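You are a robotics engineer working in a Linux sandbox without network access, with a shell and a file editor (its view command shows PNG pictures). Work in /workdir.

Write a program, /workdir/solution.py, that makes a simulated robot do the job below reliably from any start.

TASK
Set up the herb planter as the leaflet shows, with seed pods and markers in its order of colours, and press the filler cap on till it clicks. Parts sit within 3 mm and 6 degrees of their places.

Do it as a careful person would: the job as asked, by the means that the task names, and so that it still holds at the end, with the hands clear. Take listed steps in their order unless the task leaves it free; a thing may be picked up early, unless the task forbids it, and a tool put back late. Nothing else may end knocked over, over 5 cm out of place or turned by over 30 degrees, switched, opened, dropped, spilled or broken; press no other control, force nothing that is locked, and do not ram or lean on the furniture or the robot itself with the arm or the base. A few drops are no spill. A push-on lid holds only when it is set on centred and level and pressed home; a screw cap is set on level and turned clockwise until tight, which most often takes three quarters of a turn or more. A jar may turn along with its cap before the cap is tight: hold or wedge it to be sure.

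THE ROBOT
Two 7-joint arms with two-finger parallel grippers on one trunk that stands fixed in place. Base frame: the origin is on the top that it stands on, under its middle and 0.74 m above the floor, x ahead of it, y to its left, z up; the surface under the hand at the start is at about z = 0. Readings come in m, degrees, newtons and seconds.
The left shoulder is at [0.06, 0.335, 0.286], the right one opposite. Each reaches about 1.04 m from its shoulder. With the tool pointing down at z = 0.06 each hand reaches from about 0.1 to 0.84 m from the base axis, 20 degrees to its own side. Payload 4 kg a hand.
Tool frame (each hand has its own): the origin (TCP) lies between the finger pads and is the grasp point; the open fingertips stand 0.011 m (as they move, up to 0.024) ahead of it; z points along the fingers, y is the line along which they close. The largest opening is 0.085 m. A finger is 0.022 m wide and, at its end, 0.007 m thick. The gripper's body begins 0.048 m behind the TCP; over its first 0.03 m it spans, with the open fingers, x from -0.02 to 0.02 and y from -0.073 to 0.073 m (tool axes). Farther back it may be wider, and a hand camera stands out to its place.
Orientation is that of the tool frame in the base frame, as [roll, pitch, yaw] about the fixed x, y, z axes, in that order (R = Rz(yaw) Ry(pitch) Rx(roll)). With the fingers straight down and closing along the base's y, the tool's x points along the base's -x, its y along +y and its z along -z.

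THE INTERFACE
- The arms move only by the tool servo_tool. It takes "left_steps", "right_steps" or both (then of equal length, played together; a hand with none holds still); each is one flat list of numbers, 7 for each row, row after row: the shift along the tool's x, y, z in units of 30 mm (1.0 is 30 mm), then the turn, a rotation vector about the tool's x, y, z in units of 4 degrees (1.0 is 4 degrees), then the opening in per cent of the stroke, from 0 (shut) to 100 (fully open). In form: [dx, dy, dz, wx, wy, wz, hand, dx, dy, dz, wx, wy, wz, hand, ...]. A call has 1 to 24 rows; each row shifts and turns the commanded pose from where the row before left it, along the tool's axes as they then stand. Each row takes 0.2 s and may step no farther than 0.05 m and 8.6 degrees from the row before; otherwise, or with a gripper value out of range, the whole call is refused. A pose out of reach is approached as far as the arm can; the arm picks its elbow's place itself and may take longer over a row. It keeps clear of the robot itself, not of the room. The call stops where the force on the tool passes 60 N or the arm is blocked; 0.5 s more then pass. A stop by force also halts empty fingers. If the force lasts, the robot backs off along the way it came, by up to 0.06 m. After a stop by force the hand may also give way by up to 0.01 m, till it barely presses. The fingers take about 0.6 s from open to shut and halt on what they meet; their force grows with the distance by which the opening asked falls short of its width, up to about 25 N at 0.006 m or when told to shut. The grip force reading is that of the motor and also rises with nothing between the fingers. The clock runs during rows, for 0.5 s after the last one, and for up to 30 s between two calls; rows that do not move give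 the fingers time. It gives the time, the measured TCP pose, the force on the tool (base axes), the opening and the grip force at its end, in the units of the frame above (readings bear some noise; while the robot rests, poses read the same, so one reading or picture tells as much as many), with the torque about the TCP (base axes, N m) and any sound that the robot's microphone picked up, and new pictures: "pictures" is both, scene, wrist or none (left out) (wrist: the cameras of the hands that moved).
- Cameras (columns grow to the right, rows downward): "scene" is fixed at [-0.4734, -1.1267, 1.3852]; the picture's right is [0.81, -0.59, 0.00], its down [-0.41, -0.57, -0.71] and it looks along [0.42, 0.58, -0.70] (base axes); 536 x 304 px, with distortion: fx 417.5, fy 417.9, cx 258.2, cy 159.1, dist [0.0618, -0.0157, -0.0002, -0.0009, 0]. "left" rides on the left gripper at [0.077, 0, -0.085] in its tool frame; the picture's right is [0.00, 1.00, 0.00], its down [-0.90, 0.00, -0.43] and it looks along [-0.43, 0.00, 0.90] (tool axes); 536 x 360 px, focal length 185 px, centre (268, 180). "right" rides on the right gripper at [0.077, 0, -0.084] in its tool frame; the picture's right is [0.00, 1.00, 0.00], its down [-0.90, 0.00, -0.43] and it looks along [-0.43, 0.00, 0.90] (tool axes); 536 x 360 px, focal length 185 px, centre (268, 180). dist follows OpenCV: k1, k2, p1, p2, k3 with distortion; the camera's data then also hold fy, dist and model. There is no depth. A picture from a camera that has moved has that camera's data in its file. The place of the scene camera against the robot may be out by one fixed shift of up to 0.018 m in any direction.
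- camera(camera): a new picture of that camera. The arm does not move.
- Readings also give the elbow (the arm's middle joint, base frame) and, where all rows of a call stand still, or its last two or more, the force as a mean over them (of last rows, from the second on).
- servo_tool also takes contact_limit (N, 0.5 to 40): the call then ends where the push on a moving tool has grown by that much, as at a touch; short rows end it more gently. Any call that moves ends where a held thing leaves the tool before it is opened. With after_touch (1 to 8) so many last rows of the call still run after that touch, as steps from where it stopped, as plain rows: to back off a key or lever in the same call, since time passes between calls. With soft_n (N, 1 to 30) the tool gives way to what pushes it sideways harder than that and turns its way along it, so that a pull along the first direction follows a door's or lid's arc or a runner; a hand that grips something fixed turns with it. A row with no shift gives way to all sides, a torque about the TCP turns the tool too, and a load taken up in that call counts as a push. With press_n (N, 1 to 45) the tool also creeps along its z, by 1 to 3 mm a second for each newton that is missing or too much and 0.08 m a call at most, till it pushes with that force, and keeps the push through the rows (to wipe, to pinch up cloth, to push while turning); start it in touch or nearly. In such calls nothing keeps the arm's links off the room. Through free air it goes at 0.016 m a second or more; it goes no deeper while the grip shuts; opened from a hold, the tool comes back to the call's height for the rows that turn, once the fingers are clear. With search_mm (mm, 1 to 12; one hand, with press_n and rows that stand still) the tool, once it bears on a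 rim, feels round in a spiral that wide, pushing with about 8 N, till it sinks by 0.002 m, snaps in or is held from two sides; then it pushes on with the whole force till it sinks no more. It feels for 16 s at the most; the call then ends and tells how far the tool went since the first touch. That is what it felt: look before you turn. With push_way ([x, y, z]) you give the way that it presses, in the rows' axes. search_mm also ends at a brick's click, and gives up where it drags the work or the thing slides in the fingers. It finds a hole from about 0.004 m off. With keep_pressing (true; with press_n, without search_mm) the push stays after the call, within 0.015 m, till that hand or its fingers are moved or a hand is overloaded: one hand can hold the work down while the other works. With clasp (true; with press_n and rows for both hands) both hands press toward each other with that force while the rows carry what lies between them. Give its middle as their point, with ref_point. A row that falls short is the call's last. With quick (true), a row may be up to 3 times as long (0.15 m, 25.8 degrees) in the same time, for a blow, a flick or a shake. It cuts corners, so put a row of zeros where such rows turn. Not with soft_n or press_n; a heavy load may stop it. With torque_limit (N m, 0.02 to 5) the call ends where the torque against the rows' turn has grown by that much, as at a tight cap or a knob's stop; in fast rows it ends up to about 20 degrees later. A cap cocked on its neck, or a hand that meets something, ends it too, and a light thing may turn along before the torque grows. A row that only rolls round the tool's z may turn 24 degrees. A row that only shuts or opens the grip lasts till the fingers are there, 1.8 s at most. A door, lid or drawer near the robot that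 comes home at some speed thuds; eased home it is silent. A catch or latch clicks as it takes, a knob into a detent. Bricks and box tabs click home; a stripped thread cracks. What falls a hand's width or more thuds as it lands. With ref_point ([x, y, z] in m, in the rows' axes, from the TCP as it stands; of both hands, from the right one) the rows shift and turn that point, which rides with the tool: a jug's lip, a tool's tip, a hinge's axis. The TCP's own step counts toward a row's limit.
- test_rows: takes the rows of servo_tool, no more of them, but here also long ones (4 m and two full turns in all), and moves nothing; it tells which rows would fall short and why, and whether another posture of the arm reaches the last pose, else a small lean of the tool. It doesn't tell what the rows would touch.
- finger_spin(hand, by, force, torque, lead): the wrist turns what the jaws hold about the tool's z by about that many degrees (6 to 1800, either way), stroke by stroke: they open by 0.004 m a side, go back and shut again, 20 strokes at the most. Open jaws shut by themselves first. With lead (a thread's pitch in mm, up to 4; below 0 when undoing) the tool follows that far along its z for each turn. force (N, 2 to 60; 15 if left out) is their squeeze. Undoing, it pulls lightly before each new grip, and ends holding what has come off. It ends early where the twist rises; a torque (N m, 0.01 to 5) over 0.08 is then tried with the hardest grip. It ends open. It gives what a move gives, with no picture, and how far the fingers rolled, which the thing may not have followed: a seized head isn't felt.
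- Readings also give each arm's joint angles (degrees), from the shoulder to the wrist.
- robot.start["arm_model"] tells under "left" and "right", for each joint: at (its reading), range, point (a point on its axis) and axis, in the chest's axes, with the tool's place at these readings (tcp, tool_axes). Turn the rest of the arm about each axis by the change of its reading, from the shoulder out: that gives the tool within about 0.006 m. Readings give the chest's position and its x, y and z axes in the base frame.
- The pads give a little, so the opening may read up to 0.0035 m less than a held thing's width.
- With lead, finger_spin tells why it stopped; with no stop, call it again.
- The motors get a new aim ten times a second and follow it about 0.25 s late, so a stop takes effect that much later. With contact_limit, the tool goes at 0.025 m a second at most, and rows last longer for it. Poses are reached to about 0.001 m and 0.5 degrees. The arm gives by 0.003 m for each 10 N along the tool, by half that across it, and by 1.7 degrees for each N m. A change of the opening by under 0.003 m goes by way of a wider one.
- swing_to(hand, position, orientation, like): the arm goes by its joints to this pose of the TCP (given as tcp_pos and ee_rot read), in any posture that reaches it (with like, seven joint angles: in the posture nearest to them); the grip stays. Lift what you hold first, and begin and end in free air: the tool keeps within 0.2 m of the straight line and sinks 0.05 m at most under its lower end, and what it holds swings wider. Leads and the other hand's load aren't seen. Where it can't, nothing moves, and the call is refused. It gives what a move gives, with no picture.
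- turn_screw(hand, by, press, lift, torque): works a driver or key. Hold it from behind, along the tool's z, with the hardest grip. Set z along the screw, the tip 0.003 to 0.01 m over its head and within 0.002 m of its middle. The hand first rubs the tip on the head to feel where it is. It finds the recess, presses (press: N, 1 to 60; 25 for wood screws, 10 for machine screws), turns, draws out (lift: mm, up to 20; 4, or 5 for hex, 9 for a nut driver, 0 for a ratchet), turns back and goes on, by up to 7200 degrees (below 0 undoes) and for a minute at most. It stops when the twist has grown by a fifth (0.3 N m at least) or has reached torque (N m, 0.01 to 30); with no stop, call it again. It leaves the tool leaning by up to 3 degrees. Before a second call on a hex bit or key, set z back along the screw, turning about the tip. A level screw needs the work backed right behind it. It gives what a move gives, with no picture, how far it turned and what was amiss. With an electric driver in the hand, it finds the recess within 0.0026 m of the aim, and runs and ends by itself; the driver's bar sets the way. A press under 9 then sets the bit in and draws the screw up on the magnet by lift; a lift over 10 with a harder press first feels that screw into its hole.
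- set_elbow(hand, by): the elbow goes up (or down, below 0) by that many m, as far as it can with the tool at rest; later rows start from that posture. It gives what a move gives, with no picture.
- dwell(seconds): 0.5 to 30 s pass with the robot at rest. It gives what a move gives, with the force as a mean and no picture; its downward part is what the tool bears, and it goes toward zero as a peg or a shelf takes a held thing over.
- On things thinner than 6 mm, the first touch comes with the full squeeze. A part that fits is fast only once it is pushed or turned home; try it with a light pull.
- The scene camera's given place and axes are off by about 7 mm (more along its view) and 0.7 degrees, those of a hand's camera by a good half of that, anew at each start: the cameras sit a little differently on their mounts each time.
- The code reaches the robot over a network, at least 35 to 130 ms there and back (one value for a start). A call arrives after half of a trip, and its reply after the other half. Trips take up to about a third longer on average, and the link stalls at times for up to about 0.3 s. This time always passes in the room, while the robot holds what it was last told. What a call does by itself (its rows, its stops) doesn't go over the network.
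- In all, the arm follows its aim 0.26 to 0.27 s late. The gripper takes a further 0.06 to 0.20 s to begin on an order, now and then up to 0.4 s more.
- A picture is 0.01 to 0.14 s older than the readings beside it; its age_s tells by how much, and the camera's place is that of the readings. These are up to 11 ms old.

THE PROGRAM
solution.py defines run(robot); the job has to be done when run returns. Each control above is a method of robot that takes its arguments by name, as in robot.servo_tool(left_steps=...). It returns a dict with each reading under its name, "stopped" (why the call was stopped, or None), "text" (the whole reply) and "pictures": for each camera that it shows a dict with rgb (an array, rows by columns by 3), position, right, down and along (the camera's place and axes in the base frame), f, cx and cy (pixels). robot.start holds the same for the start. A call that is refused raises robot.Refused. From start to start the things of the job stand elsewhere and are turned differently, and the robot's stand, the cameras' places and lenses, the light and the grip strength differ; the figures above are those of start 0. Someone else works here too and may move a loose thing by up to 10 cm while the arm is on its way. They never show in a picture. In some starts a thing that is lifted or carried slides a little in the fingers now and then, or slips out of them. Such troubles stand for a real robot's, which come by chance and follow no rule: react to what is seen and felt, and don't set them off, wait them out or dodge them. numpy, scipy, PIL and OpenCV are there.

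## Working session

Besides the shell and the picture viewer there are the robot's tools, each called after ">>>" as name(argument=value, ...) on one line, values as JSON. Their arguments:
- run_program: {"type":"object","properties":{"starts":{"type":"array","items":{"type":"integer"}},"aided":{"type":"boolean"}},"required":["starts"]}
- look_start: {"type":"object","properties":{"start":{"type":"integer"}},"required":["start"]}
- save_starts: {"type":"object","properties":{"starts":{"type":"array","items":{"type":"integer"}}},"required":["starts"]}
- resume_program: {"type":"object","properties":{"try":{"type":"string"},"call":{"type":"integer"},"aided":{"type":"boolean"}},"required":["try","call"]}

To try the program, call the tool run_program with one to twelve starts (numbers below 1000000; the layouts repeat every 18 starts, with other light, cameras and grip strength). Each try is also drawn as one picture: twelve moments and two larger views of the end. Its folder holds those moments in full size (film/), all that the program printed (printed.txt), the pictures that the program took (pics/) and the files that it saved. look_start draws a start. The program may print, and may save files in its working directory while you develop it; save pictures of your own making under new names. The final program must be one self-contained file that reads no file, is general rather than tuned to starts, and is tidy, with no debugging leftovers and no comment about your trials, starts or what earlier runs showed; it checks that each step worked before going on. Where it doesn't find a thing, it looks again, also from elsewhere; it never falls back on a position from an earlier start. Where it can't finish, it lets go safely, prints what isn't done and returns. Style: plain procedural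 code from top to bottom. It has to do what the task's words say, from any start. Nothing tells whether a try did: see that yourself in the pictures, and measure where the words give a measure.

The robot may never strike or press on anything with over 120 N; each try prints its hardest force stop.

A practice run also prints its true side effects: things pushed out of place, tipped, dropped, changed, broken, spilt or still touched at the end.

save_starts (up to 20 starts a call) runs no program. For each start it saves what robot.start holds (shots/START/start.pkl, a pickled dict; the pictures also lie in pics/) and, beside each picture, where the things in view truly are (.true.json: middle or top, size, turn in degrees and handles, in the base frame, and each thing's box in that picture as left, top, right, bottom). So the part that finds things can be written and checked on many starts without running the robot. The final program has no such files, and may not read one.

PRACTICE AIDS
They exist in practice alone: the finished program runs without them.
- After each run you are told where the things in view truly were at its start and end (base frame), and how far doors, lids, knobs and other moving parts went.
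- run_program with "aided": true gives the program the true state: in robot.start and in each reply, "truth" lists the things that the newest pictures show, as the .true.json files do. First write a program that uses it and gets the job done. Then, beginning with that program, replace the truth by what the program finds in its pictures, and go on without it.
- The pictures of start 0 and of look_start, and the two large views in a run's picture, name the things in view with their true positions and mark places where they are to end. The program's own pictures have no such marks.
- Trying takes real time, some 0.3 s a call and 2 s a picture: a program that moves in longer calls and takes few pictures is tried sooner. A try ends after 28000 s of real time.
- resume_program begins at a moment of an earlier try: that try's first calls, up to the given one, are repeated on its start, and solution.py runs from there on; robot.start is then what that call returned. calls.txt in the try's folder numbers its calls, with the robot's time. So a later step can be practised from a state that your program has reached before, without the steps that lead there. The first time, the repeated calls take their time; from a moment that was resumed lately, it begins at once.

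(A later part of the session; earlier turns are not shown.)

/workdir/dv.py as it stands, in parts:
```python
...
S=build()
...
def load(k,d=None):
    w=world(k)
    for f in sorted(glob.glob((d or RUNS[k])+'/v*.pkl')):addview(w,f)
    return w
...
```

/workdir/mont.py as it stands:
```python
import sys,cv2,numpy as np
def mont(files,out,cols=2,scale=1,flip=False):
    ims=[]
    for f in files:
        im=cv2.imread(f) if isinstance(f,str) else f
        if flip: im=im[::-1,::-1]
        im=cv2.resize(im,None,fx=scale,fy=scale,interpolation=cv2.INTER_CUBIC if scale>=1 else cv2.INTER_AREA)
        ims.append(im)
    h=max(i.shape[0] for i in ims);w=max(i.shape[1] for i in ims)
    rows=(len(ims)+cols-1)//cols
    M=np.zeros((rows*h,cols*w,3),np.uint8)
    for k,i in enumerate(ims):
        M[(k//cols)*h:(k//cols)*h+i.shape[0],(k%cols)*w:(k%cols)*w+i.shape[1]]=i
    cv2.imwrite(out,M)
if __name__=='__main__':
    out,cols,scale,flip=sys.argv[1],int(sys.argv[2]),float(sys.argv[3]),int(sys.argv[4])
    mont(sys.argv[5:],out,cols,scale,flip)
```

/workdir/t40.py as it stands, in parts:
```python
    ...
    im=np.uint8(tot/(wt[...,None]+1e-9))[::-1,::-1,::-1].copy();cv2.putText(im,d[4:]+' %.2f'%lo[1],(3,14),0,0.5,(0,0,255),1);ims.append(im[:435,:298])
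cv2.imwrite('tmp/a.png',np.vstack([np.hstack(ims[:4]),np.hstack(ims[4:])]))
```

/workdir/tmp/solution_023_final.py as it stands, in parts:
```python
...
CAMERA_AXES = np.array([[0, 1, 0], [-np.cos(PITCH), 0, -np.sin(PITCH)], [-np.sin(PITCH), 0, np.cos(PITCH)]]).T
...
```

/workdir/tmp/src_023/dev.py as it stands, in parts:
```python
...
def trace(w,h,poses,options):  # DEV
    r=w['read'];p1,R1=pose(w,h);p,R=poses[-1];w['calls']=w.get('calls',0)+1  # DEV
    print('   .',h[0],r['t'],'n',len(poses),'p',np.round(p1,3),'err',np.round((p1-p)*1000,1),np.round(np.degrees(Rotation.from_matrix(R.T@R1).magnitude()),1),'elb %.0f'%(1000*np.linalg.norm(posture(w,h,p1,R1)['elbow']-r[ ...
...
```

```bash
cd /workdir; cat > tl.py <<'EOF'
"""Timeline of a final-build try from its pictures: picks (high+near picture), what follows each."""
import sys,glob,json,cv2,numpy as np
from dv import S
def pics(d):
    out=[]
    for f in sorted(glob.glob(d+'/pics/*_[lr]*.json'),key=lambda f:int(f.split('/')[-1].split('_')[0])):
        j=json.load(open(f));n=int(f.split('/')[-1].split('_')[0])
        if n==0:continue
        C=np.array([j['right'],j['down'],j['along']]).T;R=C@S.CAMERA_AXES.T;p=np.array(j['position'])-R@S.CAMERA_AT
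        out.append(dict(n=n,h=f.split('_')[-1][0],p=p,R=R,f=f[:-5]+'.png'))
    return out
def picks(P):
    return [i for i in range(1,len(P)) if P[i]['h']==P[i-1]['h'] and np.hypot(*(P[i]['p']-P[i-1]['p'])[:2])<0.012 and P[i]['p'][2]<P[i-1]['p'][2]-0.012 and np.trace(P[i]['R'].T@P[i-1]['R'])>2.95]
if __name__=='__main__':
    for d in sorted(glob.glob(f'runs/{sys.argv[1]}_start*'),key=lambda d:int(d.split('start')[1])):
        P=pics(d);I=picks(P);gaps=np.diff(I+[len(P)+1])-2
        print(d[5:],len(I),'picks; pictures after each:',' '.join(f'{g}' for g in gaps))
        if len(sys.argv)>2 and d.endswith(sys.argv[2]):
            for i,g in zip(I,gaps):print('  ',P[i]['n'],P[i]['h'],P[i]['p'].round(3),'->',[(q['n'],q['h'],*q['p'].round(2).tolist()) for q in P[i+1:i+1+min(g,3)]],g)
EOF
OMP_NUM_THREADS=1 python tl.py 023
```

```text
023_start78 31 picks; pictures after each: 5 1 4 0 0 0 0 0 0 9 0 3 0 0 0 0 5 0 0 0 0 0 0 5 0 0 0 0 0 0 13
023_start79 31 picks; pictures after each: 5 1 4 0 0 0 0 0 0 9 0 0 0 0 0 0 5 0 0 0 0 0 0 5 0 0 0 0 0 0 13
023_start80 31 picks; pictures after each: 5 1 4 0 0 0 0 0 0 9 0 0 0 0 0 0 8 0 0 0 0 0 0 5 0 0 0 0 0 0 13
023_start81 33 picks; pictures after each: 5 1 4 4 0 0 0 0 0 0 9 0 0 0 0 0 0 5 2 0 0 0 0 0 0 5 0 0 0 0 0 0 12
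023_start82 36 picks; pictures after each: 5 5 1 4 0 0 0 0 0 0 1 9 2 0 0 0 0 0 0 5 0 0 0 0 2 0 0 6 0 0 0 0 0 0 6 13
023_start83 35 picks; pictures after each: 18 5 1 0 2 0 0 2 0 0 0 0 9 0 0 0 0 0 0 5 0 0 0 0 5 0 0 5 0 0 0 0 0 0 12
023_start84 37 picks; pictures after each: 5 1 4 0 0 0 0 0 0 9 0 0 5 1 0 4 1 0 3 3 1 5 0 3 0 0 0 0 5 0 0 0 0 3 0 0 13
023_start85 32 picks; pictures after each: 5 1 4 0 0 0 0 0 0 9 0 0 0 0 0 0 5 0 0 0 0 6 0 0 5 0 0 0 0 0 0 13
023_start86 31 picks; pictures after each: 5 1 4 0 0 0 0 0 0 9 0 0 0 0 0 0 5 0 0 0 0 0 0 6 0 0 0 0 0 0 13
023_start87 31 picks; pictures after each: 5 1 4 0 0 0 0 0 0 9 0 0 0 0 0 0 5 0 0 0 0 0 0 5 0 0 0 0 0 0 13
023_start90 35 picks; pictures after each: 5 5 1 4 0 0 0 0 6 0 0 1 1 9 0 0 0 0 0 0 5 0 0 0 0 0 0 5 0 0 0 0 0 0 13
023_start95 32 picks; pictures after each: 5 1 0 2 0 0 0 0 0 0 9 0 0 0 0 0 0 5 0 0 0 0 0 0 5 0 0 0 0 0 0 13
```

```bash
cd /workdir; cat > tl2.py <<'EOF'
import sys,cv2,numpy as np
from tl import *
def sheet(k,lo,hi,cols=8,s=0.42):
    P=[q for q in pics(f'runs/023_start{k}') if lo<=q['n']<=hi];ims=[]
    for q in P:
        im=cv2.resize(cv2.imread(q['f'])[::-1,::-1],None,fx=s,fy=s,interpolation=cv2.INTER_AREA);cv2.putText(im,f"{k} {q['n']}{q['h']}",(2,12),0,0.45,(0,255,255),1);ims.append(im)
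    return ims
ims=[]
for a in sys.argv[1:]:
    ims+=sheet(*map(int,a.split(':')))
c=8;ims+=[np.zeros_like(ims[0])]*(-len(ims)%c)
cv2.imwrite('tmp/a.png',np.vstack([np.hstack(ims[i:i+c]) for i in range(0,len(ims),c)]));print(len(ims))
EOF
cat > tl3.py <<'EOF'
from tl import *
for k in sys.argv[1:]:
    P=pics(f'runs/023_start{k}');I=picks(P);gaps=np.diff(I+[len(P)+1])-2
    print(k,'; '.join(f"{P[i]['n']}{P[i]['h']}({P[i]['p'][0]:.2f},{P[i]['p'][1]:.2f})+{g}" for i,g in zip(I,gaps)))
EOF
OMP_NUM_THREADS=1 python tl3.py 78 80 81 82 83 84 85 90 95
```

```text
78 106r(0.35,0.07)+5; 145l(0.46,0.25)+1; 173l(0.57,0.23)+4; 205l(0.25,-0.17)+0; 231l(0.37,-0.07)+0; 238r(0.48,-0.28)+0; 273r(0.37,-0.13)+0; 279r(0.45,-0.41)+0; 301r(0.37,-0.22)+0; 307r(0.26,-0.37)+9; 358r(0.49,-0.54)+0; 382r(0.37,-0.13)+3; 397r(0.38,-0.55)+0; 421r(0.37,-0.22)+0; 430l(0.19,-0.27)+0; 454l(0.37,-0.07)+0; 462r(0.17,-0.41)+5; 497r(0.32,0.17)+0; 522r(0.33,-0.06)+0; 528r(0.25,0.17)+0; 543r(0.33,-0.22)+0; 551r(0.46,0.17)+0; 575r(0.33,-0.13)+0; 581r(0.39,0.17)+5; 615r(0.42,-0.66)+0; 644r(0.37,-0.07)+0; 652r(0.61,-0.44)+0; 672r(0.37,-0.28)+0; 678r(0.32,-0.63)+0; 704r(0.37,-0.22)+0; 710r(0.41,-0.49)+13
80 97l(0.17,-0.12)+5; 142r(0.36,0.19)+1; 168l(0.39,0.32)+4; 203r(0.46,-0.68)+0; 227r(0.37,-0.07)+0; 235r(0.64,-0.51)+0; 262r(0.37,-0.13)+0; 269r(0.46,-0.52)+0; 295r(0.37,-0.21)+0; 302r(0.41,-0.40)+9; 353r(0.49,-0.14)+0; 377r(0.37,-0.06)+0; 384r(0.25,-0.55)+0; 403r(0.37,-0.21)+0; 410r(0.17,-0.42)+0; 441r(0.37,-0.13)+0; 449r(0.09,-0.45)+8; 494l(0.47,0.16)+0; 510l(0.33,-0.13)+0; 520r(0.33,0.16)+0; 540r(0.33,-0.07)+0; 546r(0.40,0.16)+0; 567r(0.33,-0.28)+0; 573r(0.26,0.16)+5; 610r(0.48,-0.31)+0; 632r(0.37,-0.07)+0; 640r(0.34,-0.46)+0; 662r(0.37,-0.28)+0; 668r(0.34,-0.53)+0; 693r(0.37,-0.22)+0; 700r(0.65,-0.60)+13
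81 108r(0.37,0.12)+5; 153r(0.19,0.28)+1; 185l(0.47,0.32)+4; 227l(0.19,-0.09)+4; 259l(0.19,-0.09)+0; 280l(0.37,-0.01)+0; 288r(0.41,-0.48)+0; 316r(0.37,-0.08)+0; 322r(0.31,-0.31)+0; 347r(0.37,-0.23)+0; 355r(0.50,-0.63)+9; 406r(0.42,-0.60)+0; 432r(0.37,-0.17)+0; 439r(0.47,-0.17)+0; 464r(0.37,-0.08)+0; 471r(0.68,-0.47)+0; 496r(0.37,-0.02)+0; 502r(0.17,-0.34)+5; 541r(0.26,0.22)+2; 556l(0.40,0.22)+0; 572l(0.33,-0.23)+0; 579l(0.47,0.22)+0; 598l(0.33,-0.08)+0; 610r(0.33,0.22)+0; 627r(0.33,-0.02)+0; 633r(0.26,0.22)+5; 668l(0.22,-0.22)+0; 693l(0.37,-0.01)+0; 700r(0.66,-0.38)+0; 722r(0.37,-0.23)+0; 729r(0.27,-0.61)+0; 755r(0.37,-0.16)+0; 763r(0.17,-0.61)+12
82 111l(0.33,0.45)+5; 148l(0.09,0.48)+5; 191l(0.10,0.47)+1; 214l(0.43,0.72)+4; 240l(0.33,0.04)+0; 262l(0.37,0.12)+0; 273r(0.11,-0.01)+0; 292r(0.37,0.19)+0; 299r(0.62,-0.04)+0; 318r(0.37,0.27)+0; 324r(0.13,0.04)+1; 355l(0.10,-0.14)+9; 398r(0.35,-0.07)+2; 410r(0.35,-0.07)+0; 434r(0.37,0.19)+0; 440r(0.22,0.13)+0; 464r(0.37,0.12)+0; 473l(0.22,-0.05)+0; 494l(0.37,0.27)+0; 503r(0.19,0.20)+5; 549l(0.40,0.57)+0; 571l(0.33,0.12)+0; 578l(0.47,0.57)+0; 596l(0.33,0.27)+0; 604l(0.26,0.57)+2; 615l(0.33,0.57)+0; 633l(0.33,0.34)+0; 640l(0.26,0.57)+6; 673r(0.48,-0.18)+0; 693r(0.37,0.12)+0; 699r(0.49,0.09)+0; 717r(0.37,0.19)+0; 727l(0.24,-0.22)+0; 745l(0.37,0.34)+0; 753r(0.44,-0.29)+6; 775r(0.39,-0.34)+13
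83 104r(0.37,0.07)+18; 159r(0.35,0.10)+5; 193r(0.19,0.14)+1; 221r(0.46,-0.12)+0; 241r(0.39,-0.10)+2; 253r(0.46,-0.40)+0; 268r(0.37,-0.07)+0; 274r(0.49,-0.25)+2; 286r(0.49,-0.25)+0; 306r(0.37,-0.13)+0; 315l(0.16,-0.15)+0; 336l(0.37,-0.21)+0; 345r(0.12,-0.44)+9; 396r(0.50,-0.54)+0; 424r(0.37,-0.13)+0; 432r(0.38,-0.73)+0; 458r(0.37,-0.06)+0; 465r(0.44,-0.69)+0; 487r(0.37,-0.21)+0; 496l(0.23,-0.29)+5; 537r(0.33,0.17)+0; 555r(0.32,-0.06)+0; 561r(0.26,0.17)+0; 582r(0.32,-0.22)+0; 590l(0.47,0.17)+5; 613l(0.47,0.17)+0; 630l(0.33,-0.13)+0; 640r(0.40,0.17)+5; 679r(0.49,-0.47)+0; 696r(0.37,-0.07)+0; 703r(0.61,-0.56)+0; 733r(0.37,-0.28)+0; 740r(0.59,-0.44)+0; 764r(0.37,-0.13)+0; 771r(0.34,-0.51)+12
84 97r(0.37,0.08)+5; 141r(0.17,0.09)+1; 175l(0.48,0.23)+4; 213r(0.44,-0.40)+0; 239r(0.37,-0.06)+0; 247r(0.36,-0.52)+0; 278r(0.37,-0.13)+0; 285r(0.64,-0.54)+0; 310r(0.37,-0.21)+0; 320l(0.19,-0.24)+9; 378r(0.59,-0.46)+0; 405r(0.37,-0.28)+0; 414l(0.26,-0.30)+5; 439r(0.16,-0.52)+1; 474r(0.08,-0.65)+0; 500r(0.36,-0.12)+4; 517r(0.54,-0.43)+1; 544r(0.42,-0.47)+0; 572r(0.37,-0.22)+3; 588l(0.27,-0.22)+3; 633l(0.15,-0.14)+1; 666l(0.21,-0.09)+5; 705r(0.33,0.17)+0; 736r(0.32,-0.06)+3; 753l(0.47,0.17)+0; 775l(0.33,-0.13)+0; 785r(0.40,0.17)+0; 804r(0.33,-0.28)+0; 810r(0.26,0.17)+5; 845r(0.34,-0.65)+0; 866r(0.37,-0.06)+0; 873r(0.47,-0.57)+0; 905r(0.37,-0.28)+0; 912r(0.21,-0.65)+3; 925r(0.21,-0.65)+0; 954r(0.37,-0.21)+0; 960r(0.24,-0.39)+13
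85 108r(0.30,0.24)+5; 155l(0.53,0.32)+1; 180l(0.23,0.50)+4; 216l(0.16,-0.15)+0; 238l(0.32,0.02)+0; 244l(0.27,-0.22)+0; 273l(0.32,-0.13)+0; 282r(0.44,-0.21)+0; 311r(0.32,0.08)+0; 317r(0.08,-0.22)+9; 366l(0.20,-0.06)+0; 397l(0.32,0.02)+0; 406r(0.43,-0.40)+0; 425r(0.32,-0.13)+0; 433r(0.19,-0.53)+0; 455r(0.32,-0.06)+0; 463r(0.12,-0.46)+5; 504l(0.41,0.34)+0; 521l(0.28,0.02)+0; 532r(0.26,0.33)+0; 553r(0.28,0.08)+0; 562l(0.33,0.34)+6; 591l(0.33,0.34)+0; 611l(0.28,-0.13)+0; 618l(0.20,0.33)+5; 693r(0.54,-0.48)+0; 716r(0.32,0.08)+0; 724r(0.61,-0.37)+0; 749r(0.32,-0.13)+0; 758l(0.23,-0.32)+0; 783l(0.32,0.02)+0; 791r(0.23,-0.40)+13
90 113r(0.30,0.23)+5; 152l(0.51,0.26)+5; 171l(0.56,0.27)+1; 198l(0.33,0.49)+4; 232r(0.15,0.02)+0; 255r(0.32,0.08)+0; 265l(0.33,-0.27)+0; 294l(0.32,0.02)+0; 302r(0.11,-0.51)+6; 338l(0.04,-0.21)+0; 370l(0.32,-0.13)+0; 378l(0.35,-0.52)+1; 410l(0.54,0.28)+1; 434l(0.47,0.46)+9; 485l(0.16,-0.14)+0; 510l(0.32,-0.06)+0; 516l(0.28,-0.21)+0; 541l(0.32,0.02)+0; 547l(0.43,-0.13)+0; 572l(0.32,-0.13)+0; 580r(0.33,-0.34)+5; 613l(0.41,0.32)+0; 629l(0.28,0.02)+0; 639r(0.27,0.32)+0; 663r(0.28,0.08)+0; 671l(0.34,0.32)+0; 693l(0.28,-0.13)+0; 701l(0.21,0.32)+5; 738r(0.54,-0.32)+0; 764r(0.32,0.09)+0; 771r(0.50,-0.51)+0; 796r(0.32,-0.13)+0; 802r(0.40,-0.27)+0; 818r(0.32,-0.06)+0; 825r(0.24,-0.45)+13
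95 100r(0.37,0.07)+5; 135r(0.13,-0.00)+1; 163r(0.10,0.08)+0; 179r(0.40,-0.10)+2; 194l(0.17,-0.22)+0; 220l(0.37,-0.07)+0; 227r(0.45,-0.39)+0; 249r(0.37,-0.13)+0; 256r(0.40,-0.48)+0; 282r(0.37,-0.22)+0; 290r(0.11,-0.09)+9; 340r(0.65,-0.46)+0; 362r(0.37,-0.07)+0; 369r(0.60,-0.53)+0; 395r(0.37,-0.28)+0; 401r(0.33,-0.55)+0; 424r(0.37,-0.22)+0; 431r(0.18,-0.41)+5; 474r(0.26,0.17)+0; 496r(0.33,-0.22)+0; 504l(0.47,0.17)+0; 523l(0.33,-0.13)+0; 532r(0.40,0.17)+0; 555r(0.33,-0.28)+0; 563r(0.33,0.17)+5; 596r(0.51,-0.70)+0; 626r(0.37,-0.07)+0; 633r(0.49,-0.58)+0; 664r(0.37,-0.28)+0; 670r(0.25,-0.53)+0; 698r(0.37,-0.22)+0; 704r(0.25,-0.40)+13
```

```bash
cd /workdir; OMP_NUM_THREADS=1 python tl2.py 83:100:182 84:408:440 84:575:690; cp tmp/a.png tmp/b.png; OMP_NUM_THREADS=1 python tl2.py 90:298:455 82:145:195 82:750:790 85:558:592
```

```text
56
56
```

View /workdir/tmp/b.png

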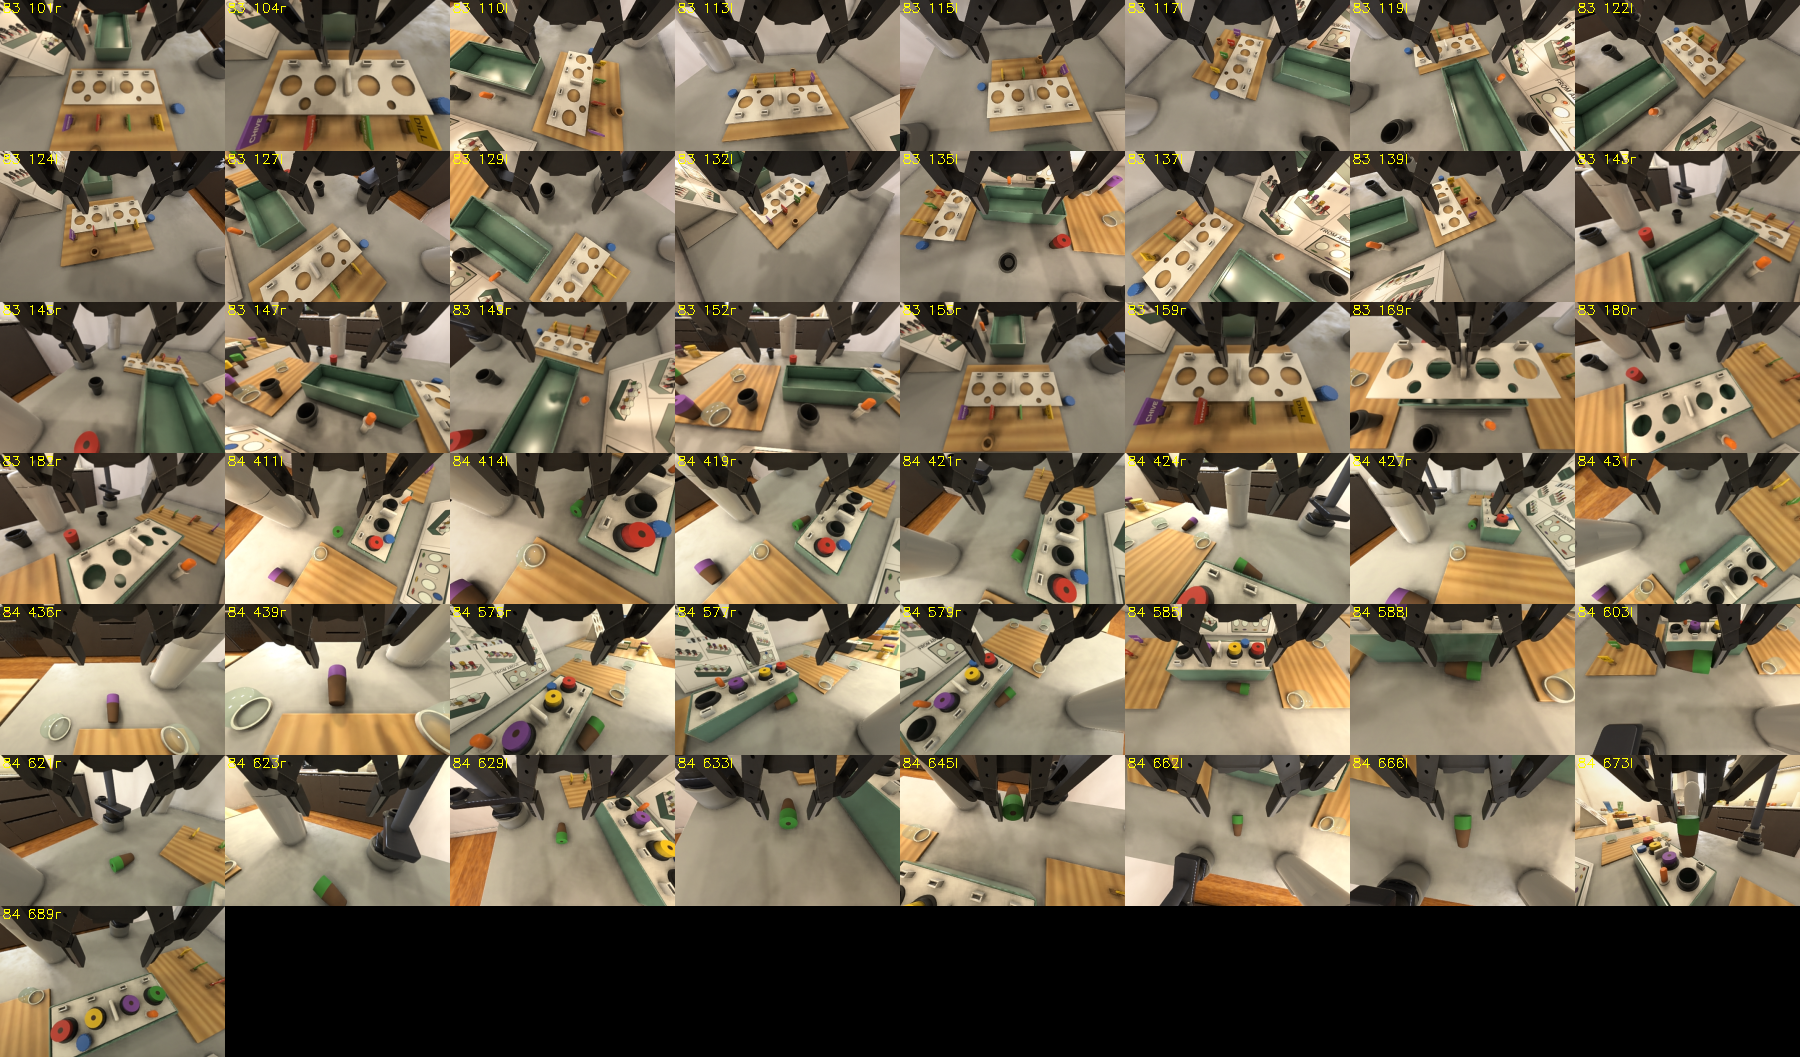

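View /workdir/tmp/a.png

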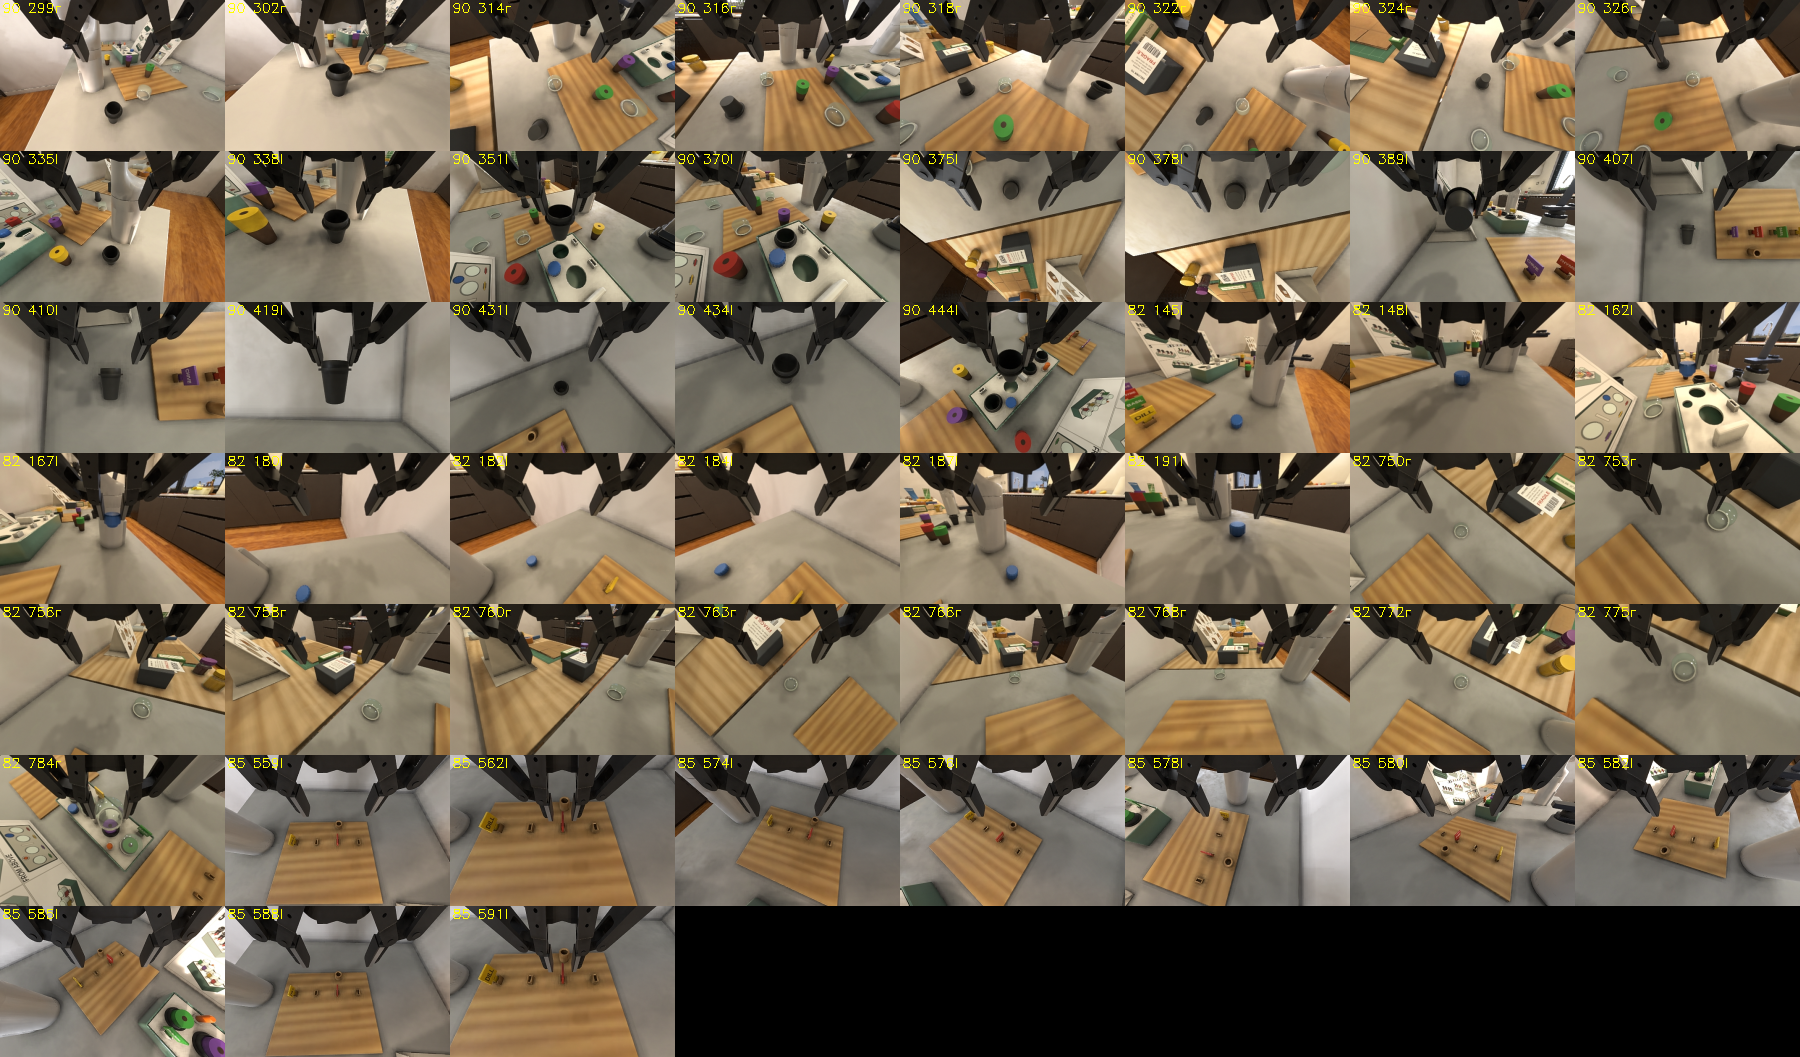

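```bash
cd /workdir; OMP_NUM_THREADS=1 python tl2.py 81:222:260 83:586:614 78:380:392 84:734:748 84:908:926 81:536:548 83:270:287 82:394:411 82:600:612; python - <<'EOF'
import cv2,numpy as np,glob
fs=[glob.glob(f'/workdir/runs/023_start84/pics/{n}_*.png')[0] for n in (411,414,419)]
cv2.imwrite('/workdir/tmp/b.png',np.hstack([cv2.imread(f)[::-1,::-1] for f in fs]))
EOF
for k in 85:512:535 90:280:300 81:205:235 83:548:570; do IFS=: read s a b <<<$k; echo $s; sed -n "${a},${b}p" runs/023_start$s/calls.txt | awk '{printf "%s:%s:%s ",$1,$2,substr($4,1,2)}'; echo; done
```

```text
56
85
512:863.9:se 513:864.6:se 514:866.2:se 515:867.0:se 516:867.8:se 517:868.6:se 518:869.8:se 519:871.8:se 520:872.8:se 521:874.2:se 522:876.7:sw 523:878.1:se 524:879.6:sw 525:880.4:se 526:883.9:sw 527:884.7:se 528:887.9:sw 529:888.7:se 530:892.3:sw 531:893.1:se 532:904.4:sw 533:905.2:se 534:909.0:sw 535:909.0:te 
90
280:545.8:sw 281:546.9:se 282:552.2:sw 283:553.0:se 284:556.3:sw 285:557.1:se 286:564.6:sw 287:566.0:sw 288:568.7:sw 289:572.2:sw 290:574.8:sw 291:576.3:sw 292:576.3:te 293:577.1:se 294:578.4:se 295:580.6:se 296:581.4:se 297:582.2:se 298:583.0:se 299:583.8:se 300:584.5:se 
81
205:412.0:sw 206:412.9:se 207:415.4:sw 208:416.3:se 209:420.9:sw 210:425.3:sw 211:426.2:se 212:429.9:sw 213:432.6:sw 214:435.4:sw 215:438.1:sw 216:440.8:sw 217:440.9:te 218:442.2:se 219:443.1:se 220:445.4:se 221:446.2:se 222:447.5:se 223:449.3:se 224:452.4:se 225:455.2:sw 226:455.4:te 227:456.3:se 228:457.1:se 229:459.0:se 230:459.8:se 231:460.8:se 232:461.7:se 233:462.5:se 234:463.4:se 235:467.8:se 
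83
548:1002.8:se 549:1008.5:sw 550:1009.4:se 551:1011.7:sw 552:1012.5:se 553:1022.0:sw 554:1022.1:te 555:1022.9:se 556:1023.8:se 557:1025.9:se 558:1026.7:se 559:1028.2:se 560:1029.0:se 561:1029.9:se 562:1031.1:se 563:1033.4:se 564:1036.2:sw 565:1036.3:te 566:1037.1:se 567:1038.1:se 568:1039.7:se 569:1040.5:se 570:1041.5:se 
```

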